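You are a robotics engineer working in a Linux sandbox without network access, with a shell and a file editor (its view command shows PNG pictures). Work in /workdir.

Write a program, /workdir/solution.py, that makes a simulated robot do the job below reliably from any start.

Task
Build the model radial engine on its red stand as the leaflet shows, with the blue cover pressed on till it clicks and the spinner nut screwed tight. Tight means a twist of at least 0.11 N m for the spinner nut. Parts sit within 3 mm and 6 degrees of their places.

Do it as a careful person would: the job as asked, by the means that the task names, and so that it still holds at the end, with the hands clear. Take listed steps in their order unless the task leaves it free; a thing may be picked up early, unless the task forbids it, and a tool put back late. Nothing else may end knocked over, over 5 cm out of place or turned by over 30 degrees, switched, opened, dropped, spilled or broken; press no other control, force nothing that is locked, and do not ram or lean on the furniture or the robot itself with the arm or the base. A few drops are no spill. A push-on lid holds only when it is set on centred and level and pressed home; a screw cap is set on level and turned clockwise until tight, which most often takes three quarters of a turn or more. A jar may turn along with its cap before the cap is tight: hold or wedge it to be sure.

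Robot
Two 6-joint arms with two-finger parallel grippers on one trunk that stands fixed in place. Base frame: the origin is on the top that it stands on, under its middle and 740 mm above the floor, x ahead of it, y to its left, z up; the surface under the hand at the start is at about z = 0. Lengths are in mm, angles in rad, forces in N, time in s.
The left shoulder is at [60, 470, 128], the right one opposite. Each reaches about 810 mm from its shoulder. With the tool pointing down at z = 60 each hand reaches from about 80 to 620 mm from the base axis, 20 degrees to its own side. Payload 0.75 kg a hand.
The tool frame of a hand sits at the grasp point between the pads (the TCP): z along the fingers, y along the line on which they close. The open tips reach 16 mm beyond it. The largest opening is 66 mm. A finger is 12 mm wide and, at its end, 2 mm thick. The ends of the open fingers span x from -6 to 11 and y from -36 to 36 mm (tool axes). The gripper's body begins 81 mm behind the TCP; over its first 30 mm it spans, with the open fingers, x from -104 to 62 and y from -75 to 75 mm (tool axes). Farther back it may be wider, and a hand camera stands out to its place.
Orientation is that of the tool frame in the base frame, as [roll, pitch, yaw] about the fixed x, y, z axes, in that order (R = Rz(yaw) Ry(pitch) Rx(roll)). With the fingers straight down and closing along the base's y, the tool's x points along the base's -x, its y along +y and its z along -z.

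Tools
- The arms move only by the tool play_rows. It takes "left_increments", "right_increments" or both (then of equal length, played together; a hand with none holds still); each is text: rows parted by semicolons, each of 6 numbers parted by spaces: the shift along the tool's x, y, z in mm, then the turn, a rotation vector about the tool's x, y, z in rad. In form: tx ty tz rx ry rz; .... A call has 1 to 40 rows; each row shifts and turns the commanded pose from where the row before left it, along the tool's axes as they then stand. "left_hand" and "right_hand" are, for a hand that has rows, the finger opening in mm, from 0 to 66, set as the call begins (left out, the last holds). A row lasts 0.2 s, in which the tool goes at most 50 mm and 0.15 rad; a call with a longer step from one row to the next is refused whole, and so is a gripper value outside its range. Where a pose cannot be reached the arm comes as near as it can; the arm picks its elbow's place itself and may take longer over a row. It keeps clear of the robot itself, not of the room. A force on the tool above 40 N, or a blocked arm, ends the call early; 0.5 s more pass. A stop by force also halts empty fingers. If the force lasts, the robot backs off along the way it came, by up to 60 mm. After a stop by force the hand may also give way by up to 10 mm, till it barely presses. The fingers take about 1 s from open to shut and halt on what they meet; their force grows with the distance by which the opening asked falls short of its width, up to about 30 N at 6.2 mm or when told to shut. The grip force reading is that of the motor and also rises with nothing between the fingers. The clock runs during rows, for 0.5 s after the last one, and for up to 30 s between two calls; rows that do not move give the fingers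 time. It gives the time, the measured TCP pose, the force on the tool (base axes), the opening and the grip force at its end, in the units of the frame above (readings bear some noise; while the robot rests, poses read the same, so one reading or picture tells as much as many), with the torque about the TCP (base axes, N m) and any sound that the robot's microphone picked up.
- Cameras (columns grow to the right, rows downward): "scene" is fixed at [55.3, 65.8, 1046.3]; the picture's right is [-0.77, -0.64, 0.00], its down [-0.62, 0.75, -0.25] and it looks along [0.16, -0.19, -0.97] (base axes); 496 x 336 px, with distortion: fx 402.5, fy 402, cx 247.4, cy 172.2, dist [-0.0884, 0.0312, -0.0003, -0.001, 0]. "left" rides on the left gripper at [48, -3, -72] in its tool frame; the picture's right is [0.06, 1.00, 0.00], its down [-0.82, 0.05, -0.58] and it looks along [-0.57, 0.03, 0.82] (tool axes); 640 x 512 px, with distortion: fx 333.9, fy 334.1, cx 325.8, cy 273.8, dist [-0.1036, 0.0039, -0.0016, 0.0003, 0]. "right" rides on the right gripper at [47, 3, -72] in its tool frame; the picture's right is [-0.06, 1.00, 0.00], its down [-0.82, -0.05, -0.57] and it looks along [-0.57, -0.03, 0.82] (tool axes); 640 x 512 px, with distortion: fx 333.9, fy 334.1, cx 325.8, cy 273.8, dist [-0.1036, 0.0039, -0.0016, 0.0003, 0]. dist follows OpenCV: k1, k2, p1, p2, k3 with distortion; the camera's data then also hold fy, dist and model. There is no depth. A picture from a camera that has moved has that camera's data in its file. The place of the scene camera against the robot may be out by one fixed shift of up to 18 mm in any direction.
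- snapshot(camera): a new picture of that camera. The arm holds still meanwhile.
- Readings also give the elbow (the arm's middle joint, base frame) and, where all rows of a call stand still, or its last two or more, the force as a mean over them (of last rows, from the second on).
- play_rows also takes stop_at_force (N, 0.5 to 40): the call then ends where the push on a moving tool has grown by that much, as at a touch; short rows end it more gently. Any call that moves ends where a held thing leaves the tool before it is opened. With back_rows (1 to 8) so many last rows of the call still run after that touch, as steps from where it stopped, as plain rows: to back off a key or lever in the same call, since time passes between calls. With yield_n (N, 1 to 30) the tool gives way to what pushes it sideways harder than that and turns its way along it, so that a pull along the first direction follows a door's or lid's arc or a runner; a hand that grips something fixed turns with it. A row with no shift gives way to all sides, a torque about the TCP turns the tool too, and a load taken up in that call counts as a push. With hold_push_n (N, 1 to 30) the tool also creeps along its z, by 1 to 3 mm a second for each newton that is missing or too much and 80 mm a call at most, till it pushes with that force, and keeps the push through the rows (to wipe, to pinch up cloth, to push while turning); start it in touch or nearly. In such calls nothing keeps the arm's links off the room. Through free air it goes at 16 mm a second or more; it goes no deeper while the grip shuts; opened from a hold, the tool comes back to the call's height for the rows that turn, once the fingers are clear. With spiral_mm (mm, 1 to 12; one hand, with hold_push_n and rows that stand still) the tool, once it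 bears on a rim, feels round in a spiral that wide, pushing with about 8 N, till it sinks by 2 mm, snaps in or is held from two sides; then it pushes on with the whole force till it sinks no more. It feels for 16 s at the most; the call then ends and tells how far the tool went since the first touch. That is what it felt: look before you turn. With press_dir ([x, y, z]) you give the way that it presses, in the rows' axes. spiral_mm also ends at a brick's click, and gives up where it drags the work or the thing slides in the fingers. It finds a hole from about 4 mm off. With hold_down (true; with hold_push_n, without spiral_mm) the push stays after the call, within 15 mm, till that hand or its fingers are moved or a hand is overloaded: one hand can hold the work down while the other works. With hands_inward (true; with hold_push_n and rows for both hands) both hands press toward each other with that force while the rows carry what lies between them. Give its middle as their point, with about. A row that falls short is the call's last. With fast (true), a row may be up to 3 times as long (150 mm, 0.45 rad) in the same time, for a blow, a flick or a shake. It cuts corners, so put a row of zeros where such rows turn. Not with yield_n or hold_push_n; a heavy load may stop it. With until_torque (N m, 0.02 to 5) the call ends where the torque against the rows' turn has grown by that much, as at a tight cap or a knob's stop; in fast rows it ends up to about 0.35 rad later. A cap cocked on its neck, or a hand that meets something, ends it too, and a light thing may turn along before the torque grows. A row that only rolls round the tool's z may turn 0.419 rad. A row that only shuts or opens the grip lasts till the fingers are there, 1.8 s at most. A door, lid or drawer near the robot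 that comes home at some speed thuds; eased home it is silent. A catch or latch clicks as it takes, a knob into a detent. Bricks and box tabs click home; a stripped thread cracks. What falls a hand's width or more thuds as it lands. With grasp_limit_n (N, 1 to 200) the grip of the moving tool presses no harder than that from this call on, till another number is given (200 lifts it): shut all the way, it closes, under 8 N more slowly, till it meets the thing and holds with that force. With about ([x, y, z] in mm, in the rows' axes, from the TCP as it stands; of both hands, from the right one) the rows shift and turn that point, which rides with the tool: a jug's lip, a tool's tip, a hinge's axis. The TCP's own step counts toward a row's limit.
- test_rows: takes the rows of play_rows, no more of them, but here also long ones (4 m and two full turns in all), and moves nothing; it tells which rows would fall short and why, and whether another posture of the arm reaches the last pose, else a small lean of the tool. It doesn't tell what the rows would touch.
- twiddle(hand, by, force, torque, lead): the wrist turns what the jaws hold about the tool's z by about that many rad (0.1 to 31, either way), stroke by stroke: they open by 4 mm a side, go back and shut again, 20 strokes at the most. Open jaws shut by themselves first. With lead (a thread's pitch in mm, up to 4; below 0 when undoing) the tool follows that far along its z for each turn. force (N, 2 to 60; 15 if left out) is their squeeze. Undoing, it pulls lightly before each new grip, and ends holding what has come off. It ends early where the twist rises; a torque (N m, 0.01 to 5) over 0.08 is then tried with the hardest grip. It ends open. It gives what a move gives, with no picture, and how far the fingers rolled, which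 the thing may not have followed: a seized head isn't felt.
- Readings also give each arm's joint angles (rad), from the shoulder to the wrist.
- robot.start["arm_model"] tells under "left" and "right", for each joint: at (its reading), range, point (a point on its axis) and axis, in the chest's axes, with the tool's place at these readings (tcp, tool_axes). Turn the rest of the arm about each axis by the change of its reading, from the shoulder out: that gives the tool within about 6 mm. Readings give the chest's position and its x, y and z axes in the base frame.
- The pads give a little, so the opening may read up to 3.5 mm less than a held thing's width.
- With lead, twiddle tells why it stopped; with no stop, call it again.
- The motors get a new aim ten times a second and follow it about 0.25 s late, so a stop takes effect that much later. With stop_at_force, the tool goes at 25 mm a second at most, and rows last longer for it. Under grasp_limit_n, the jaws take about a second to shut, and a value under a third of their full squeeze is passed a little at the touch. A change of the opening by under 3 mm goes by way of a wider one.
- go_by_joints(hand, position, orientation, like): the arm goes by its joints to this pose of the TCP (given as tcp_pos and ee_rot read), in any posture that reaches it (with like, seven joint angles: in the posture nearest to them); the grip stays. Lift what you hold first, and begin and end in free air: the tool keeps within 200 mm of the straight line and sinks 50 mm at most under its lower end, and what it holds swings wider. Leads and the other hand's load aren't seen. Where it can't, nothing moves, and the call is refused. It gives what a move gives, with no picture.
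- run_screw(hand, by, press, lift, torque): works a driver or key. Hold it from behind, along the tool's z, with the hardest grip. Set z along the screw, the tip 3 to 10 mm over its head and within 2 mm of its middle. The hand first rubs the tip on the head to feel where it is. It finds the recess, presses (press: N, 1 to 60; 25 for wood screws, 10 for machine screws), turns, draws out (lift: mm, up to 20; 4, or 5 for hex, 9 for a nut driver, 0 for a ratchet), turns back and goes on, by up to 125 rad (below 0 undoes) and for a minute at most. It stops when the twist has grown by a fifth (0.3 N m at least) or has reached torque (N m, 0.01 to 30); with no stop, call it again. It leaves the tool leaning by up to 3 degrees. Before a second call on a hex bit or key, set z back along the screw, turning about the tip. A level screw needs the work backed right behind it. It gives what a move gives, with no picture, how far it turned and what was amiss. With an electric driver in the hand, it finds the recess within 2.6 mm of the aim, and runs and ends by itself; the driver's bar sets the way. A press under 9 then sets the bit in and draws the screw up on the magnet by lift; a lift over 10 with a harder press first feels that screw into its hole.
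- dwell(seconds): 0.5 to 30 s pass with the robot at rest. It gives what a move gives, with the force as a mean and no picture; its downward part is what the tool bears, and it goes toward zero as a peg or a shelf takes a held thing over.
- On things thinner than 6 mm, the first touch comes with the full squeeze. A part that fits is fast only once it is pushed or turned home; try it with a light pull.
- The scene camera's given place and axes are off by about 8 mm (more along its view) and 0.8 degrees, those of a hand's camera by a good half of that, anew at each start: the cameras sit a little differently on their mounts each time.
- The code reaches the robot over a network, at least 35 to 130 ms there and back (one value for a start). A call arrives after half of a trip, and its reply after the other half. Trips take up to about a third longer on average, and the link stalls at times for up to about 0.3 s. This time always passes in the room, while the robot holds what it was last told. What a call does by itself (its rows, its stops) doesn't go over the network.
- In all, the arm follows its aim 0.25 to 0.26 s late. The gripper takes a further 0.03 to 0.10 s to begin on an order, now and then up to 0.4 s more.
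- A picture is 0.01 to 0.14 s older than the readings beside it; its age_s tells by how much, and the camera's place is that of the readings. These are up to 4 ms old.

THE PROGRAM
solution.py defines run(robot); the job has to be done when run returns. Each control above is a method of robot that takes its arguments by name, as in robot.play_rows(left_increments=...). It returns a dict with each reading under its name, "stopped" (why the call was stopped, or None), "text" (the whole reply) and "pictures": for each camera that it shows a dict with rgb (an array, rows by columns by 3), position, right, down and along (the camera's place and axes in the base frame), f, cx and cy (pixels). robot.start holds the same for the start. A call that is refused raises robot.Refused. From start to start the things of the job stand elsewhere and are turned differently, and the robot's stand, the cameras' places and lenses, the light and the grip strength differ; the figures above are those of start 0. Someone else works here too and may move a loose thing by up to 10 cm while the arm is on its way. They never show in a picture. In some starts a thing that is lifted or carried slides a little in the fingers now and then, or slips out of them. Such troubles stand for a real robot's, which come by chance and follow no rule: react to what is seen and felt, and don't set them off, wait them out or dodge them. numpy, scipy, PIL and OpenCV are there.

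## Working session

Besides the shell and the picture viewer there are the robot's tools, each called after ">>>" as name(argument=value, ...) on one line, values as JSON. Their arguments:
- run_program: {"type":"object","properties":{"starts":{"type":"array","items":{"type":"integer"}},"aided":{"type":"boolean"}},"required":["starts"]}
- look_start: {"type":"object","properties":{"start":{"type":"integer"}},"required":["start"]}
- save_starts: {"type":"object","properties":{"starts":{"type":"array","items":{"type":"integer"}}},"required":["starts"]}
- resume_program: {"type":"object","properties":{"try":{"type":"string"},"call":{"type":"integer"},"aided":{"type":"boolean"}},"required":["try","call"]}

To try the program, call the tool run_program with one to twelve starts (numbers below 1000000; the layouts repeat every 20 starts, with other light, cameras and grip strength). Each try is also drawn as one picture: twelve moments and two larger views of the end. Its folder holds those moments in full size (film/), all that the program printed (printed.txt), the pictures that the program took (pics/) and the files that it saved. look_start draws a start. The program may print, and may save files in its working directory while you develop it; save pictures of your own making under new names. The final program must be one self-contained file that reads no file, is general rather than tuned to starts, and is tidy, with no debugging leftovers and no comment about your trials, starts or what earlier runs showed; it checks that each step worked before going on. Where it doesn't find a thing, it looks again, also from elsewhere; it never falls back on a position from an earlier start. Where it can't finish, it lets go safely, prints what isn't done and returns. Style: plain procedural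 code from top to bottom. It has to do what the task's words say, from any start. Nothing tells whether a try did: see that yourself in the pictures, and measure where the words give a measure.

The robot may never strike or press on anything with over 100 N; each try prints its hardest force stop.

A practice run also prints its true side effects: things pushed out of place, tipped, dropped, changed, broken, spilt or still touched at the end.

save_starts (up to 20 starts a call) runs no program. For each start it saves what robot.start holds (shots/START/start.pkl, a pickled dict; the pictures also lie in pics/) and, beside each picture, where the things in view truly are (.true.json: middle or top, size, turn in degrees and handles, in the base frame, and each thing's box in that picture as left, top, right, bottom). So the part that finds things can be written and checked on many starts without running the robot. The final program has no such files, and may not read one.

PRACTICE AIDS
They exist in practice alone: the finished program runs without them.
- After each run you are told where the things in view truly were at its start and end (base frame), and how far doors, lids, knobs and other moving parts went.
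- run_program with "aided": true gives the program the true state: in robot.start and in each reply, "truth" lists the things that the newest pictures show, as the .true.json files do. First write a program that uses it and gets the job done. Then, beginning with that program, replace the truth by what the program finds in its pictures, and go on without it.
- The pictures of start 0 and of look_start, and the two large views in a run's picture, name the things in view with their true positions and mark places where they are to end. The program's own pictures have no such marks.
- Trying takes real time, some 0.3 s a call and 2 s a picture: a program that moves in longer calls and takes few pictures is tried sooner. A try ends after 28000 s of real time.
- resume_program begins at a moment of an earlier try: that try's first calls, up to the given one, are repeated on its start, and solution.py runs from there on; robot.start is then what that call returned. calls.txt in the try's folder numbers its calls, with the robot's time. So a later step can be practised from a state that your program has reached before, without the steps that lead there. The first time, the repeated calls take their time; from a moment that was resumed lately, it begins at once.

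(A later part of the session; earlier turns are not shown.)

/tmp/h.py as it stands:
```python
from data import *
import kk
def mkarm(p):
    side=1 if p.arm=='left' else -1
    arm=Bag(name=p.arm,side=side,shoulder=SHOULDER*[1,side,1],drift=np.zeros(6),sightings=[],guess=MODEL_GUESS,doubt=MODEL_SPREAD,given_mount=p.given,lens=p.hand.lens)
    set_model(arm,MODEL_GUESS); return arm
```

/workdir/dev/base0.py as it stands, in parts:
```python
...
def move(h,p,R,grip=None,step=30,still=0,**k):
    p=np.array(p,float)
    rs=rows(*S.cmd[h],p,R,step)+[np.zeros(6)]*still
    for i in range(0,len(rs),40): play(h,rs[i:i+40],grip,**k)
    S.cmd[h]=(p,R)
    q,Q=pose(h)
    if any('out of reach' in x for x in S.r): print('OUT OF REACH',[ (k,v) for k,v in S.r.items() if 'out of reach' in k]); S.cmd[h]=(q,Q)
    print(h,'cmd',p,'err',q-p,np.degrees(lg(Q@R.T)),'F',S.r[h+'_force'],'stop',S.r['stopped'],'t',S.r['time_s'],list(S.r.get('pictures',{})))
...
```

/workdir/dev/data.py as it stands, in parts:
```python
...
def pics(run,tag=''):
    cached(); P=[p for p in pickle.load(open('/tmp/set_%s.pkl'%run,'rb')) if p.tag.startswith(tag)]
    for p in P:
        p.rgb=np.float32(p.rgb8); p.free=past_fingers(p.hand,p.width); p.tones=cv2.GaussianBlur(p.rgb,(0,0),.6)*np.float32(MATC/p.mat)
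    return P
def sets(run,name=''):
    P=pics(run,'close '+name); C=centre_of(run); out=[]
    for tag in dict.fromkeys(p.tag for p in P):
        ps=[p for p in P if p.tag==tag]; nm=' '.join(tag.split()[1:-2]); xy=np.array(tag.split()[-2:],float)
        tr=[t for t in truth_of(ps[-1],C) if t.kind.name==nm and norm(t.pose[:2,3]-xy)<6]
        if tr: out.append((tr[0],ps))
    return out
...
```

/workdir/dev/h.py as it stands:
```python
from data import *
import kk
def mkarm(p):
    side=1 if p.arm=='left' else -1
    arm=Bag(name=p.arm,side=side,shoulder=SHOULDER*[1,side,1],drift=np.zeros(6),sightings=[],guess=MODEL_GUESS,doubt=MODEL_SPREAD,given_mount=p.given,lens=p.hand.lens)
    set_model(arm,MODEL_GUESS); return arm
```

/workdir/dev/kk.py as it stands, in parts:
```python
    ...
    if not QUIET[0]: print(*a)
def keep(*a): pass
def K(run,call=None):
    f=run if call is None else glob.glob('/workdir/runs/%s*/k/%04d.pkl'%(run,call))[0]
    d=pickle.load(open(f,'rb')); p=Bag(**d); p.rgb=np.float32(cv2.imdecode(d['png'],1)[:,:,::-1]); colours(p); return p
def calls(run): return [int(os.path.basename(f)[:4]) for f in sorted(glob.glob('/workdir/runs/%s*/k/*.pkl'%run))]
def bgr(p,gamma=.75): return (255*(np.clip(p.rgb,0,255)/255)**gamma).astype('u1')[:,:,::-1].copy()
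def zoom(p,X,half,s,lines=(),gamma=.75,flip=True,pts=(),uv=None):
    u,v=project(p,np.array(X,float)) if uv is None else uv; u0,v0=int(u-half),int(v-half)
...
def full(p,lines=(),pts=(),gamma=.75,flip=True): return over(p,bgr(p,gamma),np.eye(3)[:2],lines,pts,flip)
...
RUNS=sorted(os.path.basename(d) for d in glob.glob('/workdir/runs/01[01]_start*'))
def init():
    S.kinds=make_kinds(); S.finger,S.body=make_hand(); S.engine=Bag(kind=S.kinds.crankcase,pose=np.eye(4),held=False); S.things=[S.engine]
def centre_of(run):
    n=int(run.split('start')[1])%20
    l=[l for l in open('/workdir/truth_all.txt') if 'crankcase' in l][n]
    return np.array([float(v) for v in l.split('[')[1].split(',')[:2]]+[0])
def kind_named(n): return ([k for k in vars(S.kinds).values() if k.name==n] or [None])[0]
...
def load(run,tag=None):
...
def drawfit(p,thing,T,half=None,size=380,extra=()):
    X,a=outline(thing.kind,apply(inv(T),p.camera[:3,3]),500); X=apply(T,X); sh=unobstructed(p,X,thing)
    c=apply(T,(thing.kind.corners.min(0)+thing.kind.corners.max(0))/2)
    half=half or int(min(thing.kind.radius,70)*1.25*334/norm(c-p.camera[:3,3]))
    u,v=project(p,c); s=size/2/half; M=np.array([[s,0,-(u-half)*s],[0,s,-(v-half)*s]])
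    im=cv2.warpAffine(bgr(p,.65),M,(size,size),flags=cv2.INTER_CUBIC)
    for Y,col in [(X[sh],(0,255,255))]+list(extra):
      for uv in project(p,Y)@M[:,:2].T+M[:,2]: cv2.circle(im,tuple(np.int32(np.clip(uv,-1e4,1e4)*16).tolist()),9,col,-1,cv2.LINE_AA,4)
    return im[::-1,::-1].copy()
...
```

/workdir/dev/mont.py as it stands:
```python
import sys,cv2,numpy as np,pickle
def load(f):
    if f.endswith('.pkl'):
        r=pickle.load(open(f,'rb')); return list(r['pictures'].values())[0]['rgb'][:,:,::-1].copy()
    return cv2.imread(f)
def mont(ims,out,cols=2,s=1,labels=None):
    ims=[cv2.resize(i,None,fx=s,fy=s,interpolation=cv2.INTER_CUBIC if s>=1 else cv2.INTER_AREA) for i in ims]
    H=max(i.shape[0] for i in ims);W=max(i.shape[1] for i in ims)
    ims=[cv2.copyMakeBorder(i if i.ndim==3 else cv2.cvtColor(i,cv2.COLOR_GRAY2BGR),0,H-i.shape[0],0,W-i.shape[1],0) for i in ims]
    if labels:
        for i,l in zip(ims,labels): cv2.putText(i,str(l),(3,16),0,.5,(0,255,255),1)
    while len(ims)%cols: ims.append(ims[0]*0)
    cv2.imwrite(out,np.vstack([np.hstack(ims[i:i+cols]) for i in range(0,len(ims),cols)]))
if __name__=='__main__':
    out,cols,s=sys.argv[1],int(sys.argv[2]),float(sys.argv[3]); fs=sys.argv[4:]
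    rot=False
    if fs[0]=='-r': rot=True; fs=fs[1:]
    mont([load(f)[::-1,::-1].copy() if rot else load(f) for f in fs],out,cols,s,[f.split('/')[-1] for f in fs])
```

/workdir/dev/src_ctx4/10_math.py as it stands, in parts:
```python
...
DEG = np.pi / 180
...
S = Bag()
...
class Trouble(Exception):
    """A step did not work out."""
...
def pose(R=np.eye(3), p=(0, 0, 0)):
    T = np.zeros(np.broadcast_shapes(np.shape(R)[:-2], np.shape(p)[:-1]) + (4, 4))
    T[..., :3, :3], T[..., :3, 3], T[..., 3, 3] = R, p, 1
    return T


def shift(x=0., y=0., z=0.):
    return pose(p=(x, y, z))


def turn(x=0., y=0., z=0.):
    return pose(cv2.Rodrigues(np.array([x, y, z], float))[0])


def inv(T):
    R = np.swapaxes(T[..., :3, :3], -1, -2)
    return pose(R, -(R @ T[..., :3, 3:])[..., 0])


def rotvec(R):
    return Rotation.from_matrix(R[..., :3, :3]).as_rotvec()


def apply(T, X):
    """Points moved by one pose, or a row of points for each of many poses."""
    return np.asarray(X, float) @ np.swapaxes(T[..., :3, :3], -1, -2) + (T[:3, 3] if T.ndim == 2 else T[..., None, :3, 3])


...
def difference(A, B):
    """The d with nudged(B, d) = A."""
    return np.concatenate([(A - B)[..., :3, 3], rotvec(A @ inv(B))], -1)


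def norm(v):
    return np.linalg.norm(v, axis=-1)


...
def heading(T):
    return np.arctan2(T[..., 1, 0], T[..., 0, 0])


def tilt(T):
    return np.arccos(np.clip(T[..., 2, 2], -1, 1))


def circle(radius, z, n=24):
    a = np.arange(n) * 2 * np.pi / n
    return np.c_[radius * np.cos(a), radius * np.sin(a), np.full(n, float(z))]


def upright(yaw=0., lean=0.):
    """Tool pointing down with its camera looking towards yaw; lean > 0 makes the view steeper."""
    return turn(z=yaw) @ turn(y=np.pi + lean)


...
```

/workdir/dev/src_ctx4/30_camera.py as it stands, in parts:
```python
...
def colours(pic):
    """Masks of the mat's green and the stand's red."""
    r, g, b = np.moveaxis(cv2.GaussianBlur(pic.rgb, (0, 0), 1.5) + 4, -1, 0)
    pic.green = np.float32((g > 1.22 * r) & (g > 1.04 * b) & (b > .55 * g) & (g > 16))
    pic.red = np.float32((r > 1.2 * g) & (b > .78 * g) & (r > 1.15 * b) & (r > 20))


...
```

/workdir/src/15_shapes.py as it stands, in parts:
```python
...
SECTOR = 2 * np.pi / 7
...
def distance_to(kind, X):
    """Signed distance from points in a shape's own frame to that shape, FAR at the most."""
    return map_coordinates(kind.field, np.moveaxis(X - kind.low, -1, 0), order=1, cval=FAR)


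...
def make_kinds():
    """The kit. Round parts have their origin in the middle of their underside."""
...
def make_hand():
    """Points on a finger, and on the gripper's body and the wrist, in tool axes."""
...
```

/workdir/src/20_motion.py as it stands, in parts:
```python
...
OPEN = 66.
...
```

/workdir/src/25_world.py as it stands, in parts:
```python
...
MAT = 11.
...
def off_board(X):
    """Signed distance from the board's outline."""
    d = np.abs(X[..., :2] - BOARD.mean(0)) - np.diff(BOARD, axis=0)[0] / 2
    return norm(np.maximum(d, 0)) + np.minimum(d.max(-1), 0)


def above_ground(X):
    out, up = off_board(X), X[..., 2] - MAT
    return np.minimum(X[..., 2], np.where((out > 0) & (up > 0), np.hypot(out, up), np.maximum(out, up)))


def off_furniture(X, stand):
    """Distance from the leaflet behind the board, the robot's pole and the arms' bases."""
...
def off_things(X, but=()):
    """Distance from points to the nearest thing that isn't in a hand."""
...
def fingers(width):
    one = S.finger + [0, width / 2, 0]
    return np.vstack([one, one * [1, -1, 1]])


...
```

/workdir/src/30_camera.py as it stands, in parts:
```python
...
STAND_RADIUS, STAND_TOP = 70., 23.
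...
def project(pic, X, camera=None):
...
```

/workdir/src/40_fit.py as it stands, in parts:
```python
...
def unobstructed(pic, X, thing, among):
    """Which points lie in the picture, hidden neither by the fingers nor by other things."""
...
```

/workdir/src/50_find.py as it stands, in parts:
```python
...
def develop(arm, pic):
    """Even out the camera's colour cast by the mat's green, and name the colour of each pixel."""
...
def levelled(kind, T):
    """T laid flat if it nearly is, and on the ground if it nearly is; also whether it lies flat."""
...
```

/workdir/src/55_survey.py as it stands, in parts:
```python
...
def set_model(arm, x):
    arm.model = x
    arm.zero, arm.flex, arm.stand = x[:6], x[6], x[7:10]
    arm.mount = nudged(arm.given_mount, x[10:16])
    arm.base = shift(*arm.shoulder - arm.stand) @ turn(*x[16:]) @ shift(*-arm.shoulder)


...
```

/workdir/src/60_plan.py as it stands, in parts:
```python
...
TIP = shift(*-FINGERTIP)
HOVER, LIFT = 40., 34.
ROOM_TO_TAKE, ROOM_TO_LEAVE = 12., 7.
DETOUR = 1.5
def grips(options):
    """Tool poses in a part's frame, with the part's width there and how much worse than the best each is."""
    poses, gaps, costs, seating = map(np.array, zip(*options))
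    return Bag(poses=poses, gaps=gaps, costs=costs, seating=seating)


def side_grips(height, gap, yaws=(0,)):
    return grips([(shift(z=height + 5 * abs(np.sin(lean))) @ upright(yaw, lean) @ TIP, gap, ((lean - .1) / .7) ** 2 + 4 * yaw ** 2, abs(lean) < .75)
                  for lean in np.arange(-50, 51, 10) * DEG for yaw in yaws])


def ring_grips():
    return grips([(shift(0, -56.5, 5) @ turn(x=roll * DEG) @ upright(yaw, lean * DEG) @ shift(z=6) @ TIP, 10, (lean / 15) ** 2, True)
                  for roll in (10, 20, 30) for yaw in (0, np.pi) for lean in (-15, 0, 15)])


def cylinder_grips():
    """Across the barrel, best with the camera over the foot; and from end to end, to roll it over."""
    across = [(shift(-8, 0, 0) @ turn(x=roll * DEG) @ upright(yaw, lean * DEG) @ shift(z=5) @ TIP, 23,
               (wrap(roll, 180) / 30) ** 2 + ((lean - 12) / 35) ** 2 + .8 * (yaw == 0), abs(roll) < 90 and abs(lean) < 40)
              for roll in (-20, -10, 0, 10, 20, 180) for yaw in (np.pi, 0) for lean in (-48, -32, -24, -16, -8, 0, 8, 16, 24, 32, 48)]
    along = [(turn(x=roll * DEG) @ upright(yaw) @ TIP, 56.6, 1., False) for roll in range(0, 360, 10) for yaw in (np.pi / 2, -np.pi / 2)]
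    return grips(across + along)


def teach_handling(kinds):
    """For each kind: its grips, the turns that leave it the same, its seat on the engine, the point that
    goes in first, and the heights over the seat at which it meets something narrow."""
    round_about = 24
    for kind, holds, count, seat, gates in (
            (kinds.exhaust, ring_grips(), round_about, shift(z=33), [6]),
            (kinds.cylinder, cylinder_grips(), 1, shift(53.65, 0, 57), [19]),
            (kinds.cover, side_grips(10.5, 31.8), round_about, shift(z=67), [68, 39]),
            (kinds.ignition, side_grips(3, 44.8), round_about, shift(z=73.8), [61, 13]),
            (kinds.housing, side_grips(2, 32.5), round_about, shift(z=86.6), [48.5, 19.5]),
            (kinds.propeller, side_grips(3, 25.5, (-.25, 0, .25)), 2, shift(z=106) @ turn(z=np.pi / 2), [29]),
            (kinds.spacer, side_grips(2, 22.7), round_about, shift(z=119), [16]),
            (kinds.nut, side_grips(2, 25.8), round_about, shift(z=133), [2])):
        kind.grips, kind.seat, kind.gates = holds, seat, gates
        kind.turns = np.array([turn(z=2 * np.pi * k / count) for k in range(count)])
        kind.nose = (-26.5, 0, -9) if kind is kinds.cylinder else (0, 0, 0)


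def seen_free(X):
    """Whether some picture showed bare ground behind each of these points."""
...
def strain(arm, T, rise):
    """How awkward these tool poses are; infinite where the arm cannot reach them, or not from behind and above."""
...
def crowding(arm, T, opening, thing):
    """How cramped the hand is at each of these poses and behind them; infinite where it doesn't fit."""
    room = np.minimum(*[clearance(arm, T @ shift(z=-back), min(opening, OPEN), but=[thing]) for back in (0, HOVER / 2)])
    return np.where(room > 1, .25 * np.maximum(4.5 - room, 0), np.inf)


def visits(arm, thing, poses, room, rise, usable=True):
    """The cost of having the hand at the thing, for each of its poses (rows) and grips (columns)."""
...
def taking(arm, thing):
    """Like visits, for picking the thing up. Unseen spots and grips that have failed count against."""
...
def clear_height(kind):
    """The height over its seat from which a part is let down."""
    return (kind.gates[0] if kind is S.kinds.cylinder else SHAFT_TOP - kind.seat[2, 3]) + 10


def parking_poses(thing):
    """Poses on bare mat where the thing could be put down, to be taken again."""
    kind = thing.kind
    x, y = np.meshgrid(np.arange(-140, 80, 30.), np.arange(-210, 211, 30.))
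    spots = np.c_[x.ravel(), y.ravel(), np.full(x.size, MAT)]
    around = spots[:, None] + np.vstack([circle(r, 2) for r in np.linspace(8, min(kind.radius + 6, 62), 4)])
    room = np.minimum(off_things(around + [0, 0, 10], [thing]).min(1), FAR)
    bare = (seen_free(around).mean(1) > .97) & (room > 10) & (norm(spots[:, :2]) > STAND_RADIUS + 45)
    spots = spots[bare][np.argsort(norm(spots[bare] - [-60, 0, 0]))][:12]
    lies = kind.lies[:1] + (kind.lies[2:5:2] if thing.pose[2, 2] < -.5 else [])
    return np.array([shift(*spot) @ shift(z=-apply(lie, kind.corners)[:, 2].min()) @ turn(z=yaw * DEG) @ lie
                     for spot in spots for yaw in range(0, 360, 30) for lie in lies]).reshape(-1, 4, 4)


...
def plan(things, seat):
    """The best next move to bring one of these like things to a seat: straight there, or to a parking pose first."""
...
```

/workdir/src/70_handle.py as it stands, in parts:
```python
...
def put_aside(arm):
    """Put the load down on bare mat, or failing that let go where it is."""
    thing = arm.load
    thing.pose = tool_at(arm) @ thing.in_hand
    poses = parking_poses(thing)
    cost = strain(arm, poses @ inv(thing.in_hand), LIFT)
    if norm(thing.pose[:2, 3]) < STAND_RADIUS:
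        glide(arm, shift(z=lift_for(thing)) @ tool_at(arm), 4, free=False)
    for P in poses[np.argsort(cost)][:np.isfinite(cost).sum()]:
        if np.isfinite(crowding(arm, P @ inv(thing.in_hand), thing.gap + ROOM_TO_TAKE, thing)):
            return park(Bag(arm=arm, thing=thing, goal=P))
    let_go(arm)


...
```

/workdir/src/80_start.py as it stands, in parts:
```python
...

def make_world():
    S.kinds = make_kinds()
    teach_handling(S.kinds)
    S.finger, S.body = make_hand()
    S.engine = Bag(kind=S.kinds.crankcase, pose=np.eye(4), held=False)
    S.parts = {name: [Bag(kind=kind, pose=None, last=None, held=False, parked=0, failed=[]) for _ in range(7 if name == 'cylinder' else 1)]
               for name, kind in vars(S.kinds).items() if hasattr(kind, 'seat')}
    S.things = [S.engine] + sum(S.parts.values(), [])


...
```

```bash
cd /workdir; cat > src/dbg.py <<'E'


import pickle as _pk, time as _tm, os as _os
np.set_printoptions(precision=2, suppress=True, linewidth=200)
_D = Bag(pics=[], t0=_tm.process_time(), truth=None, sim=0, n=0, calls=0, log=[], aims=[], C=None)
def dbg(*a):
    print('[%d %4.0f]' % (_D.calls, _D.sim), *a, file=open('dbg.txt', 'a'))
def told(T, ref=None):
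    d = difference(T, np.eye(4) if ref is None else ref)
    if ref is None and tilt(T) < 1: d[3:] = np.r_[rotvec(T @ turn(z=-heading(T)))[:2], heading(T)]
    return '(%.1f %.1f %.1f | %.1f %.1f %.1f)' % (*d[:3], *d[3:] / DEG)
def keep(arm, pic):
    _D.n += 1
    flush_pics(1)
    png = cv2.imencode('.jpg', pic.rgb[:, :, ::-1], [cv2.IMWRITE_JPEG_QUALITY, 97, cv2.IMWRITE_JPEG_SAMPLING_FACTOR, cv2.IMWRITE_JPEG_SAMPLING_FACTOR_444])[1]
    _D.pics.append((dict(n=_D.n, call=_D.calls, arm=arm.name, truth=_D.truth, stand=arm.stand.copy(), given=arm.given_mount, model=arm.model.copy(), tag=getattr(S, 'tag', ''),
                         png=png, before=world_state(), green=getattr(arm, 'green', None)), pic))
def world_state():
    return [{k: v for k, v in vars(t).items() if k != 'kind'} for t in S.things]
def flush_pics(more=0):
    if not more: _pk.dump((_D.log, _D.aims + [[a.aim for a in S.arms]]), open('log.pkl', 'wb'))
    _os.makedirs('k', exist_ok=True)
    while _D.pics:
        d, pic = _D.pics.pop(0)
        d.update({k: v for k, v in vars(pic).items() if not (isinstance(v, np.ndarray) and v.size > 5000)})
        d['after'] = world_state()
        _pk.dump(d, open('k/%04d.pkl' % d['call'], 'wb'))
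def save_state(tag):
    _os.makedirs('st', exist_ok=True)
    if not _os.path.exists('st/views.pkl'):
        _pk.dump([Bag(**{**vars(v), 'names': cv2.imencode('.png', v.names)[1]}) for v in S.views], open('st/views.pkl', 'wb'))
    _pk.dump(([{k: v for k, v in vars(a).items() if k != 'load'} for a in S.arms], world_state(), S.clicks, _D.C, tag), open('st/%04d.pkl' % _D.calls, 'wb'))
    dbg('STATE', tag, 'cpu %.0f' % (_tm.process_time() - _D.t0))
def load_state(robot, folder, n):
    S.robot, S.settles = robot, []
    make_world()
    arms, things, S.clicks, _D.C, tag = _pk.load(open('%s/st/%04d.pkl' % (folder, n), 'rb'))
    S.arms = [Bag(load=None, **a) for a in arms]
    for t, d in zip(S.things, things): vars(t).update(d)
    S.views = _pk.load(open(folder + '/st/views.pkl', 'rb'))
    for v in S.views: v.names = cv2.imdecode(v.names, 0)
    _D.calls = n
    return tag
_call = call
def call(control, **args):
    flush_pics(1)
    _D.aims.append([getattr(a, 'aim', np.zeros(6)).copy() for a in S.arms])
    r = _call(control, **args)
    _D.calls += 1; _D.sim = r.get('time_s', _D.sim); _D.truth = r.get('truth', _D.truth)
    for t in _D.truth or []:
        if t['name'] == 'engine project board' and _D.C is None: _D.C = np.r_[t['centre'][:2], 0] + [38, 0, 0]
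    for arm in S.arms:
        if arm.name + '_force' in r: _D.log.append((_D.calls, _D.sim, arm.name, control, getattr(S, 'tag', ''), arm.q.copy(), np.array(r[arm.name + '_force'] + r[arm.name + '_ft_torque']), arm.width, arm.squeeze))
    _D.last = r
    odd = {k: v for k, v in r.items() if not k.startswith(('left_', 'right_', 'chest', 'left joints', 'right joints')) and k not in ('stopped', 'text', 'time_s', 'truth', 'pictures', 'taken')}
    if odd or r['stopped']: dbg('   reply', control, r['stopped'], odd)
    return r
def truth_near(kind, T):
    if not _D.truth or _D.C is None: return ''
    c = apply(T, kind.middle)
    same = [(np.array(t['centre']) - _D.C, t['yaw'], t['tilt']) for t in _D.truth if t['name'] == kind.name]
    if not same: return 'T:unseen'
    p, yaw, tl = min(same, key=lambda s: norm(s[0] - c))
    eng = [t for t in _D.truth if t['name'] == 'crankcase']
    return 'T:%+.0f %+.0f %+.0f z%d y%d t%d' % (*(p - c), p[2], yaw, tl) + (' E%d %d %d' % (*(np.array(eng[0]['centre']) - _D.C)[:2], eng[0]['yaw'] + 90) if eng else '')
E
python3 - <<'E'
p='/workdir/dev/kk.py'; s=open(p).read()
s=s.replace("p.rgb=np.float32(cv2.imdecode(d['png'],1)[:,:,::-1]); colours(p); return p","p.rgb=cv2.imdecode(d['png'],1)[:,:,::-1].copy(); return p")
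s=s.replace("S.kinds=make_kinds(); S.finger,S.body=make_hand(); S.engine=Bag(kind=S.kinds.crankcase,pose=np.eye(4),held=False); S.things=[S.engine]","make_world()")
s=s.replace("unobstructed(p,X,thing)","unobstructed(p,X,thing,S.things)")
s=s.replace("def keep(*a): pass\n","""def keep(*a): pass
def truth_near(*a): return ''
def told(T, ref=None):
    d = difference(T, np.eye(4) if ref is None else ref)
    if ref is None and tilt(T) < 1: d[3:] = np.r_[rotvec(T @ turn(z=-heading(T)))[:2], heading(T)]
    return '(%.1f %.1f %.1f | %.1f %.1f %.1f)' % (*d[:3], *d[3:] / DEG)
""")
open(p,'w').write(s)
E
cat > dev/testplan.py <<'E'
exec(open('/workdir/dev/h.py').read())
import time
D=pickle.load(open('/workdir/dev/poses.pkl','rb'))
def grip_told(m): return told(m.grip@turn(y=np.pi))
for run in RUNS[int(sys.argv[1])::2]:
    if run.endswith('25'): continue
    make_world(); P=pics(run,'survey'); t0=time.time()
    for p in P: develop(Bag(green=p.mat),p)
    S.views=P; S.arms=[]
    for nm in ('left','right'):
        p=[p for p in P if p.arm==nm][-1]; a=mkarm(p); set_model(a,p.model); a.load=None; S.arms.append(a)
    for n,T,m,c,tl in D[run]:
        free=[t for t in S.things if t.kind.name==n and t.pose is None]
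        if free: free[0].pose=levelled(free[0].kind,T)[0]
    print(run,centre_of(run)[:2]); left=[t for t in S.parts['cylinder'] if t.pose is not None]; s=''
    for name,k in [('exhaust',0)]+[('cylinder',k) for k in (0,1,6,2,5,3,4)]+[(n,0) for n in ('cover','ignition','housing','propeller','spacer','nut')]:
        things=left if name=='cylinder' else [t for t in S.parts[name] if t.pose is not None]
        if not things: s+=' %s?'%name[:3]; continue
        seat=turn(z=k*SECTOR)@things[0].kind.seat; s+=' |%s%d'%(name[:3],k)
        for i in range(4):
            try: m=plan([t for t in things if t.parked] or things,seat)
            except Trouble as e: s+=' NONE'; break
            g=rotvec(m.grip@turn(y=np.pi)); z=m.grip[:3,2]
            s+=' %s%s%.1f'%(m.arm.name[0].upper(),'p' if m.parking else '',m.cost)+('' if name!='cylinder' else '(%s%d,%d)'%('f' if m.grip[0,0]<0 else 'h',-np.arcsin(z[0])/DEG,np.arctan2(z[1],-z[2])/DEG))
            m.thing.pose=m.goal; m.thing.parked+=m.parking
            if not m.parking:
                if name=='cylinder': left=[t for t in left if t is not m.thing]
                break
    print(s,' t%.0f'%(time.time()-t0))
E
(./py testplan.py 0 > /tmp/o0 2>&1 & ./py testplan.py 1 > /tmp/o1 2>&1; wait); cat /tmp/o0 /tmp/o1
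```

```text
010_start20 [373. -50.]
 |exh0 R0.3 |cyl0 R0.5(h0,10) |cyl1 L0.7(h0,-10) |cyl6 R0.5(h8,0) |cyl2 L0.4(h8,0) |cyl5 Lp1.7(h-8,0) R0.1(h0,0) |cyl3 L0.4(h8,0) |cyl4 Rp4.3(f0,-50) R0.1(h0,0) |cov0 R1.2 |ign0 R0.4 |hou0 R0.1 |pro0 NONE |spa0 R0.1 |nut0 R0.0  t14
011_start21 [373.  50.]
 |exh0 R0.4 |cyl0 L0.1(h0,0) |cyl1 L0.1(h0,0) |cyl6 L1.3(f-8,10) |cyl2 L0.1(h0,0) |cyl5 L0.1(h0,0) |cyl3 L0.3(h0,0) |cyl4 L0.9(f8,0) |cov0 R1.4 |ign0 R0.8 |hou0 L0.6 |pro0 L0.8 |spa0 L0.1 |nut0 L0.4  t14
011_start24 [323. -50.]
 |exh0 R0.4 |cyl0 R0.1(h0,0) |cyl1 L0.4(h0,0) |cyl6 Lp1.7(h-8,0) R0.1(h0,0) |cyl2 L0.1(h0,0) |cyl5 L1.2(h-15,0) |cyl3 L0.2(h0,0) |cyl4 L1.1(h0,10) |cov0 R1.2 |ign0 R0.4 |hou0 R0.6 |pro0 NONE |spa0 R0.0 |nut0 R0.0  t17
011_start29 [373.  50.]
 |exh0 R0.3 |cyl0 L0.1(h0,0) |cyl1 L0.1(h0,0) |cyl6 L1.7(f-8,10) |cyl2 L0.1(h0,0) |cyl5 L0.2(h0,0) |cyl3 L0.1(h0,0) |cyl4 L0.3(h-8,0) |cov0 R1.4 |ign0 R0.8 |hou0 R1.1 |pro0 L0.4 |spa0 L0.1 |nut0 L0.4  t14
011_start33 [373. -50.]
 |exh0 R0.4 |cyl0 R0.1(h0,0) |cyl1 L0.6(h0,-10) |cyl6 R0.1(h0,0) |cyl2 L0.4(h8,0) |cyl5 R0.6(h0,10) |cyl3 L0.4(h8,0) |cyl4 L1.1(h0,10) |cov0 L1.6 |ign0 R0.4 |hou0 R0.6 |pro0 R0.4 |spa0 R0.1 |nut0 R0.0  t13
011_start36 [373. -50.]
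 |exh0 R0.4 |cyl0 R0.1(h0,0) |cyl1 L0.5(h0,-10) |cyl6 Lp1.7(h-8,0) R0.1(h0,0) |cyl2 L0.5(h8,0) |cyl5 Lp2.5(f8,0) R0.1(h0,0) |cyl3 L0.9(f8,0) |cyl4 Lp4.9(f0,50) R0.3(h0,0) |cov0 R1.2 |ign0 R0.4 |hou0 R0.6 |pro0 R0.0 |spa0 R0.1 |nut0 R0.0  t13
010_start23 [373.   0.]
 |exh0 R0.3 |cyl0 L0.7(h0,-10) |cyl1 L0.2(h0,0) |cyl6 Lp1.8(h-8,0) R0.2(h0,0) |cyl2 L0.3(h0,0) |cyl5 L0.8(h-8,10) |cyl3 L0.5(h0,-10) |cyl4 Lp2.6(f0,0) R0.1(h0,0) |cov0 R1.3 |ign0 R0.5 |hou0 R0.7 |pro0 NONE |spa0 R0.1 |nut0 R0.2  t15
011_start22 [373.  50.]
 |exh0 R0.4 |cyl0 L0.1(h0,0) |cyl1 L0.1(h0,0) |cyl6 L1.4(f-8,10) |cyl2 L0.1(h0,0) |cyl5 L0.4(h0,0) |cyl3 L0.5(h0,-10) |cyl4 L0.9(f8,0) |cov0 R0.9 |ign0 R0.8 |hou0 L0.6 |pro0 L0.0 |spa0 L0.1 |nut0 L0.5  t14
011_start32 [373.   0.]
 |exh0 R0.4 |cyl0 L0.5(h-8,-10) |cyl1 L0.2(h0,0) |cyl6 Lp1.7(h-8,0) R0.1(h0,0) |cyl2 L0.1(h0,0) |cyl5 L0.8(h-8,10) |cyl3 L0.1(h0,0) |cyl4 Lp4.5(f0,50) R0.1(h0,0) |cov0 R1.1 |ign0 R0.5 |hou0 R0.7 |pro0 L0.5 |spa0 R0.1 |nut0 R0.1  t15
011_start35 [373.  50.]
 |exh0 R0.4 |cyl0 L0.2(h0,0) |cyl1 L0.1(h0,0) |cyl6 R0.6(h0,10) |cyl2 L0.1(h0,0) |cyl5 Lp2.7(f0,0) L0.2(h0,0) |cyl3 NONE |cyl4 NONE |cov0 L1.5 |ign0 R0.8 |hou0 R1.1 |pro0 L0.0 |spa0 L0.1 |nut0 L0.5  t13
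011_start38 [323.   0.]
 |exh0 R0.3 |cyl0 L0.3(h-8,0) |cyl1 L0.5(h0,0) |cyl6 R0.9(h8,-10) |cyl2 L0.9(h-8,-10) |cyl5 L1.4(f0,10) |cyl3 L0.9(f8,0) |cyl4 Lp4.3(f0,50) L0.1(h0,0) |cov0 R0.9 |ign0 R0.4 |hou0 R0.6 |pro0 L0.5 |spa0 R0.1 |nut0 R0.2  t14
```

```bash
cd /workdir; sed -i 's/ + .8 \* (yaw == 0), abs(roll)/ + .8 * (yaw != 0), abs(roll)/' src/60_plan.py
cat > /tmp/g.py <<'E'
exec(open('/workdir/dev/h.py').read())
D=pickle.load(open('/workdir/dev/poses.pkl','rb'))
ims=[]
for run,name in (('010_start20','wooden propeller'),('011_start24','wooden propeller'),('010_start23','wooden propeller'),('011_start35','finned cylinder')):
    make_world()
    for n,T,m,c,tl in D[run]:
        if n==name and (tl>.3):
            k=kind_named(n); print(run,n,told(T),'match %.2f'%m,'truth',c,round(tl/DEG),'low',above_ground(apply(T,k.skin)).min().round(1),'offboard',off_board(T[:3,3]).round(1))
            for t,ps in sets(run,name):
                if norm(t.centre-c)<3:
                    ims+= [drawfit(p,Bag(kind=k,held=False),T) for p in ps]
mont(ims,'/workdir/v/a.png',4,.8)
E
./py /tmp/g.py; grep -h "propell" truth_all.txt | awk '{print NR-1, $0}'; grep -n "tilt [1-9][0-9]" truth_all.txt | grep -v propell
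```

```text
010_start20 wooden propeller (-184.9 270.1 6.7 | 0.3 -32.2 -86.6) match 0.51 truth [-188.  270.   12.] 32 low 0.1 offboard 6.9
011_start24 wooden propeller (-184.8 124.9 7.8 | 0.2 -33.3 -90.3) match 0.52 truth [-188.  124.   12.] 32 low 1.0 offboard 6.8
010_start23 wooden propeller (-180.9 165.7 10.5 | 0.7 -39.7 -91.5) match 0.51 truth [-185.  165.   13.] 39 low 1.4 offboard 2.9
011_start35 finned cylinder (-132.4 295.7 15.8 | -83.1 -48.1 52.9) match 0.43 truth [-136.  296.   18.] 90 low -3.4 offboard 15.7
0     wooden propell [185, 220, 12] yaw -87 tilt 32 [-5, 28] 
1     wooden propell [159, -127, 6] yaw -87 tilt 0 [0, 12] 
2     wooden propell [231, 98, 24] yaw -90 tilt 0 [18, 30] 
3     wooden propell [188, 165, 13] yaw -91 tilt 39 [-2, 28] 
4     wooden propell [135, 74, 12] yaw -90 tilt 32 [0, 24] 
5     wooden propell [181, 48, 24] yaw -90 tilt 0 [18, 30] 
6     wooden propell [231, 98, 24] yaw -90 tilt 0 [18, 30] 
7     wooden propell [231, 98, 24] yaw -90 tilt 0 [18, 30] 
8     wooden propell [181, 98, 24] yaw -90 tilt 0 [18, 30] 
9     wooden propell [136, 65, 6] yaw -71 tilt 0 [0, 12] 
10     wooden propell [231, 98, 24] yaw -90 tilt 0 [18, 30] 
11     wooden propell [140, 76, 6] yaw -76 tilt 0 [0, 12] 
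12     wooden propell [427, 319, 6] yaw -5 tilt 0 [0, 12] 
13     wooden propell [165, -183, 6] yaw 97 tilt 0 [0, 12] 
14     wooden propell [181, -2, 24] yaw -90 tilt 0 [18, 30] 
15     wooden propell [231, 98, 24] yaw -90 tilt 0 [18, 30] 
16     wooden propell [231, -2, 24] yaw -90 tilt 0 [18, 30] 
17     wooden propell [231, -2, 24] yaw -90 tilt 0 [18, 30] 
18     wooden propell [98, 169, 6] yaw -88 tilt 0 [0, 12] 
19     wooden propell [302, -244, 6] yaw -1 tilt 0 [0, 12] 
6:    finned cylinde [166, -124, 12] yaw -90 tilt 90 [-1, 25] 
13:    gear housing   [194, -344, 15] yaw 57 tilt 24 [-2, 32] 
24:    finned cylinde [172, 193, 18] yaw -162 tilt 10 [-1, 37] 
36:    blue cover     [192, -260, 16] yaw -96 tilt 10 [0, 31] 
42:    finned cylinde [185, 297, 21] yaw -148 tilt 20 [-2, 44] 
93:    finned cylinde [221, 313, 12] yaw 177 tilt 90 [-1, 25] 
110:    finned cylinde [217, 353, 18] yaw 119 tilt 10 [-1, 37] 
128:    finned cylinde [369, 341, 21] yaw 110 tilt 20 [-2, 44] 
181:    finned cylinde [422, 354, 18] yaw 57 tilt 10 [-1, 36] 
197:    finned cylinde [424, 354, 18] yaw 124 tilt 10 [-1, 36] 
210:    finned cylinde [153, 70, 12] yaw 61 tilt 90 [-1, 25] 
229:    finned cylinde [237, 245, 20] yaw 129 tilt 16 [-1, 41] 
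263:    finned cylinde [193, 347, 20] yaw 112 tilt 16 [-1, 42] 
264:    finned cylinde [237, 346, 18] yaw 61 tilt 90 [-1, 38] 
278:    finned cylinde [155, 127, 12] yaw 33 tilt 90 [-1, 25] 
291:    blue cover     [322, -360, 16] yaw 96 tilt 10 [-1, 32] 
308:    blue cover     [159, -274, 23] yaw -52 tilt 12 [3, 42] 
313:    finned cylinde [181, 315, 12] yaw -31 tilt 90 [-1, 25] 
316:    finned cylinde [370, 303, 18] yaw 122 tilt 10 [-1, 36] 
325:    blue cover     [166, 26, 16] yaw 20 tilt 11 [-2, 33] 
```

View /workdir/v/a.png

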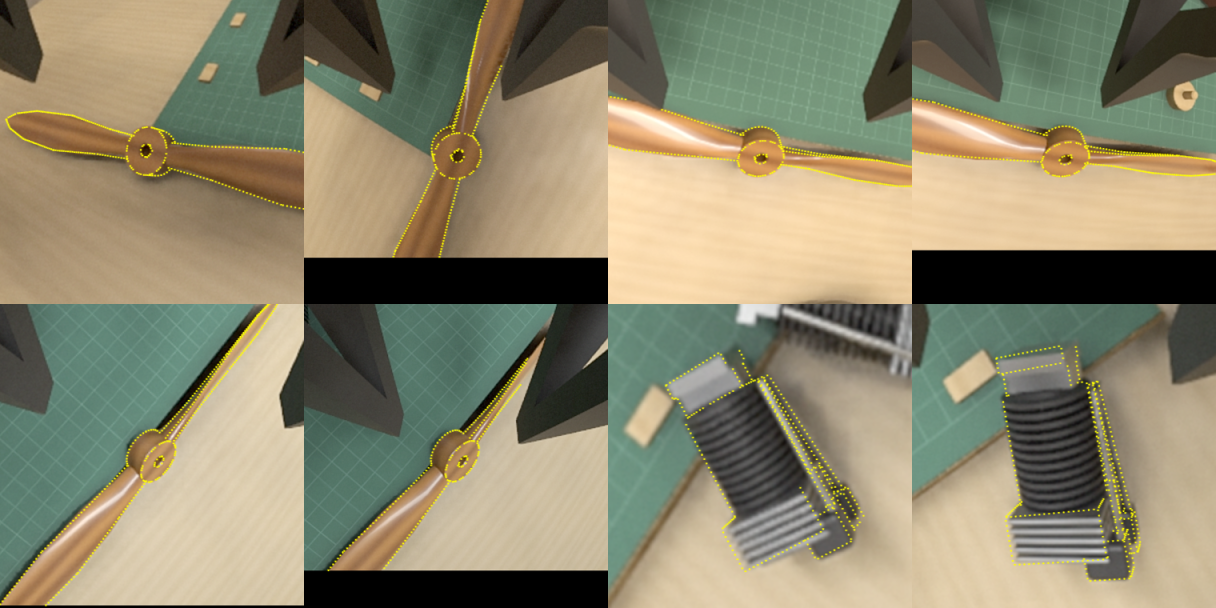

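```bash
cd /workdir; cat > /tmp/g.py <<'E'
exec(open('/workdir/dev/h.py').read())
D=pickle.load(open('/workdir/dev/poses.pkl','rb'))
run='011_start35'
make_world(); P=pics(run,'survey')
for p in P: develop(Bag(green=p.mat),p)
S.views=P; S.arms=[]
for nm in ('left','right'):
    p=[p for p in P if p.arm==nm][-1]; a=mkarm(p); set_model(a,p.model); a.load=None; S.arms.append(a)
for n,T,m,c,tl in D[run]:
    free=[t for t in S.things if t.kind.name==n and t.pose is None]
    if free and tl>.2: free[0].pose=levelled(free[0].kind,T)[0]; print(n,told(T),m,c)
arm=S.arms[0]
for t in S.parts['cylinder'][:2]:
    H=t.kind.grips; T=t.pose@H.poses; st=strain(arm,T,34)
    print('thing',t.pose[:3,3],np.isfinite(st).sum())
    for i in np.nonzero(np.isfinite(st))[0][::3]:
        X=apply(T[i],np.vstack([fingers(min(H.gaps[i]+12,66)),S.body]))
        print('  ',i,H.gaps[i],st[i].round(1),'ground %.1f furn %.1f things %.1f'%(above_ground(X).min(),off_furniture(X,arm.stand).min(),off_things(X,[t]).min()), 'own %.1f'%distance_to(t.kind,apply(inv(t.pose),X)).min())
p=sorted(P,key=lambda p:norm(project(p,t.pose[:3,3])-[320,200]))[0]
cv2.imwrite('/workdir/v/a.png',drawfit(Bag(**vars(p),rgb=p.rgb8),t,t.pose,half=70,size=700))
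E
./py /tmp/g.py
```

```text
finned cylinder (-132.4 295.7 15.8 | -83.1 -48.1 52.9) 0.43446907948352287 [-136.  296.   18.]
thing [-132.4   295.69   15.77] 11
   144 56.6 0.4 ground 2.3 furn -28.3 things 14.0 own 4.6
   149 56.6 0.0 ground 3.9 furn 67.9 things 14.0 own 4.6
   155 56.6 0.2 ground 3.1 furn 94.7 things 14.0 own 4.6
   161 56.6 0.9 ground -20.1 furn 60.1 things 14.0 own 4.6Traceback (most recent call last):
  File "/tmp/g.py", line 14, in <module>
    H=t.kind.grips; T=t.pose@H.poses; st=strain(arm,T,34)
                      ~~~~~~^~~~~~~~
ValueError: matmul: Input operand 0 does not have enough dimensions (has 0, gufunc core with signature (n?,k),(k,m?)->(n?,m?) requires 1)
```

View /workdir/v/a.png

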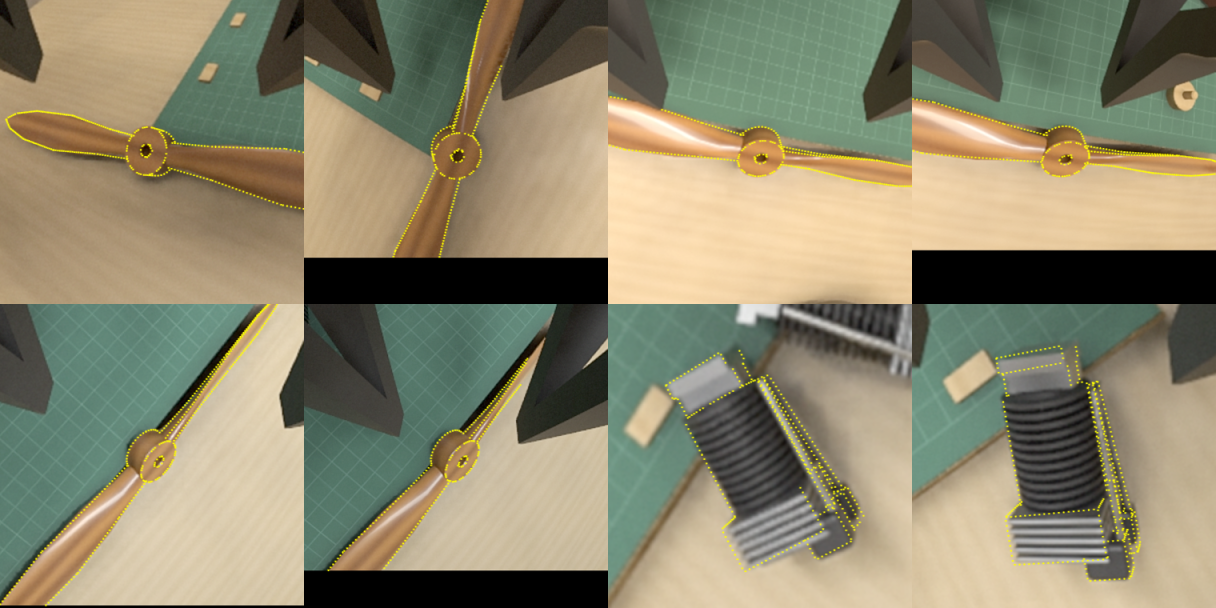

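```bash
cd /workdir; python3 - <<'E'
p='/workdir/src/60_plan.py'; s=open(p).read()
a=s.index('def side_grips('); b=s.index('def ring_grips(')
s=s[:a]+'''def side_grips(gap, heights, yaws=(0,)):
    return grips([(shift(z=height + 5 * abs(np.sin(lean))) @ upright(yaw, lean) @ TIP, gap,
                   ((lean - .1) / .7) ** 2 + 4 * yaw ** 2 + .15 * (height - heights[0]), abs(lean) < .75)
                  for lean in np.arange(-50, 51, 10) * DEG for height in heights for yaw in yaws])


'''+s[b:]
for old,new in (("side_grips(10.5, 31.8)","side_grips(31.8, [11])"),("side_grips(3, 44.8)","side_grips(44.8, [3])"),("side_grips(2, 32.5)","side_grips(32.5, [2])"),
  ("side_grips(3, 25.5, (-.25, 0, .25))","side_grips(25.5, [3, 6, 8], (-.25, 0, .25))"),("side_grips(2, 22.7)","side_grips(22.7, [2])"),("side_grips(2, 25.8)","side_grips(25.8, [2])")):
    assert old in s; s=s.replace(old,new)
a=s.index('def parking_poses(')
s=s[:a]+'''def parking_poses(thing, lie):
    """Poses on bare mat where the thing could be put down, to be taken again."""
    kind = thing.kind
    x, y = np.meshgrid(np.arange(-140, 80, 30.), np.arange(-210, 211, 30.))
    spots = np.c_[x.ravel(), y.ravel(), np.full(x.size, MAT)]
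    around = spots[:, None] + np.vstack([circle(r, 2) for r in np.linspace(8, min(kind.radius + 6, 62), 4)])
    bare = ((seen_free(around).mean(1) > .97) & (off_things(around + [0, 0, 10], [thing]).min(1) > 10)
            & (norm(spots[:, :2]) > STAND_RADIUS + 45))
    spots = spots[bare][np.argsort(norm(spots[bare] - [-60, 0, 0]))][:12]
    rest = shift(z=-apply(lie, kind.corners)[:, 2].min()) @ lie
    return np.array([shift(*spot) @ turn(z=yaw * DEG) @ rest for spot in spots for yaw in range(0, 360, 30)]).reshape(-1, 4, 4)


def parking_table(thing):
    """Parking poses, and the cost of having a hand there, by pose, arm and grip."""
    kind, holds, poses, costs = thing.kind, thing.kind.grips, [], []
    for lie in kind.lies[::2] if tilt(thing.pose) > 45 * DEG else kind.lies[:1]:
        floor = apply(lie, kind.corners)[:, 2].min()
        hands = [apply(lie @ G, np.vstack([fingers(min(gap + ROOM_TO_TAKE, OPEN)), S.body])) for G, gap in zip(holds.poses, holds.gaps)]
        base = np.where([X[:, 2].min() > floor + 1 for X in hands], holds.costs, np.inf)
        for P in parking_poses(thing, lie):
            poses.append(P)
            costs.append([strain(arm, P @ holds.poses, LIFT) + base for arm in S.arms])
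    return np.array(poses), np.array(costs)


def move_of(thing, takes, which, goal, cost, parking):
    a, g = which
    holds = thing.kind.grips
    return Bag(arm=S.arms[a], thing=thing, turn=thing.kind.turns[np.argmin(takes[a, :, g])], grip=holds.poses[g], gap=holds.gaps[g],
               goal=goal, cost=cost, parking=parking)


def best_of(cost):
    return np.unravel_index(np.argmin(cost), cost.shape)


def by_parking(thing, takes, seating):
    """The best move to a parking pose from which the thing gets to its seat in at most three more; None if there is none."""
    holds, checked = thing.kind.grips, set()
    poses, at = parking_table(thing)
    for _ in range(400 * bool(len(poses))):
        via = np.full_like(at, np.inf)
        for _ in range(3):
            onward = at + np.minimum(seating, via.min(0))
            via = at + onward.min((1, 2), keepdims=True) + DETOUR
        total = via + takes.min(1)
        p, *first = best_of(total)
        if not np.isfinite(total.min()):
            break
        unchecked = {(p, *first), (p, *best_of(onward[p]))} - checked
        if not unchecked:
            return move_of(thing, takes, first, poses[p], total.min(), True)
        for p, a, g in unchecked:
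            at[p, a, g] += crowding(S.arms[a], poses[p] @ holds.poses[g], holds.gaps[g] + ROOM_TO_TAKE, thing)
        checked |= unchecked
    return None


def plan(things, seat):
    """The best next move to bring one of these like things to a seat: straight there, or to a parking pose first."""
    kind, moves = things[0].kind, []
    goals = seat @ kind.turns
    gives = np.array([visits(arm, things[0], S.engine.pose @ goals, ROOM_TO_LEAVE, clear_height(kind), kind.grips.seating) for arm in S.arms])
    seating = gives.min(1) + kind.grips.costs
    takes = [np.array([taking(arm, thing) for arm in S.arms]) for thing in things]
    for thing, take in zip(things, takes):
        cost = take.min(1) + seating
        a, g = best_of(cost)
        moves.append(move_of(thing, take, (a, g), goals[np.argmin(gives[a, :, g])], cost[a, g], False))
    for thing, take in sorted(zip(things, takes), key=lambda pair: (pair[1] + kind.grips.costs).min()):
        best = min(move.cost for move in moves)
        if best > seating.min() + DETOUR * (1.5 + thing.parked) and not any(move.parking for move in moves):
            moves += filter(None, [by_parking(thing, take, seating)])
    best = min(moves, key=lambda move: move.cost)
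    if not np.isfinite(best.cost):
        raise Trouble('no hand can take the %s as it lies' % kind.name)
    return best
'''
open(p,'w').write(s)
p='/workdir/src/70_handle.py'; s=open(p).read()
s=s.replace("poses = parking_poses(thing)\n","poses = parking_poses(thing, max(thing.kind.lies[::2], key=lambda lie: thing.pose[2, :3] @ lie[2, :3]))\n")
open(p,'w').write(s)
E
(./py testplan.py 0 > /tmp/o0 2>&1 & ./py testplan.py 1 > /tmp/o1 2>&1; wait); cat /tmp/o0 /tmp/o1
```

```text
010_start20 [373. -50.]
 |exh0 R0.3 |cyl0 R1.3(h0,10) |cyl1 L0.6(f8,-10) |cyl6 R0.1(f8,0) |cyl2 L1.2(h8,0) |cyl5 Lp1.7(f0,0) R0.1(f8,0) |cyl3 L1.2(h8,0) |cyl4 Rp4.3(f0,-50) R0.1(f8,0) |cov0 R1.2 |ign0 R0.4 |hou0 R0.1 |pro0 L2.2 |spa0 R0.2 |nut0 R0.0  t13
011_start21 [373.  50.]
 |exh0 R0.4 |cyl0 L0.5(f0,-10) |cyl1 L0.1(f8,0) |cyl6 L0.5(f-8,10) |cyl2 L0.1(f8,0) |cyl5 L0.5(f0,10) |cyl3 L0.6(f8,10) |cyl4 L0.9(h0,0) |cov0 R1.4 |ign0 R0.8 |hou0 L0.6 |pro0 L0.8 |spa0 L0.1 |nut0 L0.4  t12
011_start24 [323. -50.]
 |exh0 R0.4 |cyl0 R0.1(f8,0) |cyl1 L0.1(f8,0) |cyl6 L2.2(f-24,0) |cyl2 L0.6(f24,0) |cyl5 L2.0(h-15,0) |cyl3 L0.5(f8,0) |cyl4 L1.5(f-8,10) |cov0 R1.2 |ign0 R0.4 |hou0 R0.6 |pro0 L2.2 |spa0 R0.1 |nut0 R0.0  t14
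011_start29 [373.  50.]
 |exh0 R0.3 |cyl0 L0.5(f0,-10) |cyl1 L0.1(f8,0) |cyl6 L0.9(f-8,10) |cyl2 L0.1(f8,0) |cyl5 L0.5(f0,10) |cyl3 L0.1(f8,0) |cyl4 L0.1(f8,0) |cov0 R1.4 |ign0 R0.8 |hou0 R1.1 |pro0 L0.4 |spa0 L0.1 |nut0 L0.4  t12
011_start33 [373. -50.]
 |exh0 R0.4 |cyl0 R0.5(f0,10) |cyl1 L0.6(f8,-10) |cyl6 R0.2(f8,0) |cyl2 L0.1(f8,0) |cyl5 R0.7(f8,10) |cyl3 L0.1(f8,0) |cyl4 L0.9(f8,10) |cov0 L1.6 |ign0 R0.4 |hou0 R0.6 |pro0 R0.4 |spa0 R0.1 |nut0 R0.0  t13
011_start36 [373. -50.]
 |exh0 R0.4 |cyl0 R0.5(f0,10) |cyl1 L0.5(f0,-10) |cyl6 Lp1.6(f8,0) R0.1(f8,0) |cyl2 L0.1(f8,0) |cyl5 Lp1.6(f8,0) R0.1(f8,0) |cyl3 L0.2(f8,0) |cyl4 Lp4.7(f0,50) R0.1(f8,0) |cov0 R1.2 |ign0 R0.4 |hou0 R0.6 |pro0 R0.0 |spa0 R0.1 |nut0 R0.0  t14
010_start23 [373.   0.]
 |exh0 R0.3 |cyl0 L0.8(f0,-10) |cyl1 L0.1(f8,0) |cyl6 L2.2(f-24,0) |cyl2 L0.2(f15,0) |cyl5 L1.6(f-8,10) |cyl3 L1.3(h0,-10) |cyl4 Lp2.6(f0,0) R0.1(f8,0) |cov0 R1.2 |ign0 R0.5 |hou0 R0.7 |pro0 L2.1 |spa0 R0.2 |nut0 R0.2  t14
011_start22 [373.  50.]
 |exh0 R0.4 |cyl0 L0.5(f0,-10) |cyl1 L0.1(f8,0) |cyl6 R0.6(f0,10) |cyl2 L0.1(f8,0) |cyl5 L0.5(f0,10) |cyl3 L0.5(f8,0) |cyl4 L0.9(h0,0) |cov0 R0.9 |ign0 R0.8 |hou0 L0.6 |pro0 L0.0 |spa0 L0.1 |nut0 L0.5  t13
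011_start32 [373.   0.]
 |exh0 R0.4 |cyl0 L0.6(f0,-10) |cyl1 L0.1(f8,0) |cyl6 R1.2(f-8,10) |cyl2 L0.1(f8,0) |cyl5 L1.0(f-8,10) |cyl3 L0.9(h0,0) |cyl4 Lp4.4(f0,50) R0.1(f8,0) |cov0 R1.1 |ign0 R0.5 |hou0 R0.7 |pro0 L0.5 |spa0 R0.1 |nut0 R0.1  t14
011_start35 [373.  50.]
 |exh0 R0.4 |cyl0 L0.5(f0,-10) |cyl1 L0.1(f8,0) |cyl6 R0.6(f0,10) |cyl2 L0.1(f8,0) |cyl5 R2.2(f31,10) |cyl3 Lp7.8(f0,89) Lp4.3(f0,39) L0.1(f8,0) cyl? |cov0 L1.4 |ign0 R0.8 |hou0 R1.1 |pro0 L0.0 |spa0 L0.1 |nut0 L0.5  t14
011_start38 [323.   0.]
 |exh0 R0.3 |cyl0 L0.5(f0,-10) |cyl1 L0.1(f8,0) |cyl6 R0.6(f24,0) |cyl2 L0.4(f8,10) |cyl5 L1.1(h-8,0) |cyl3 L0.5(f0,-10) |cyl4 Lp4.2(f0,50) L0.1(f8,0) |cov0 R0.7 |ign0 R0.4 |hou0 R0.6 |pro0 L0.5 |spa0 R0.1 |nut0 R0.2  t16
```

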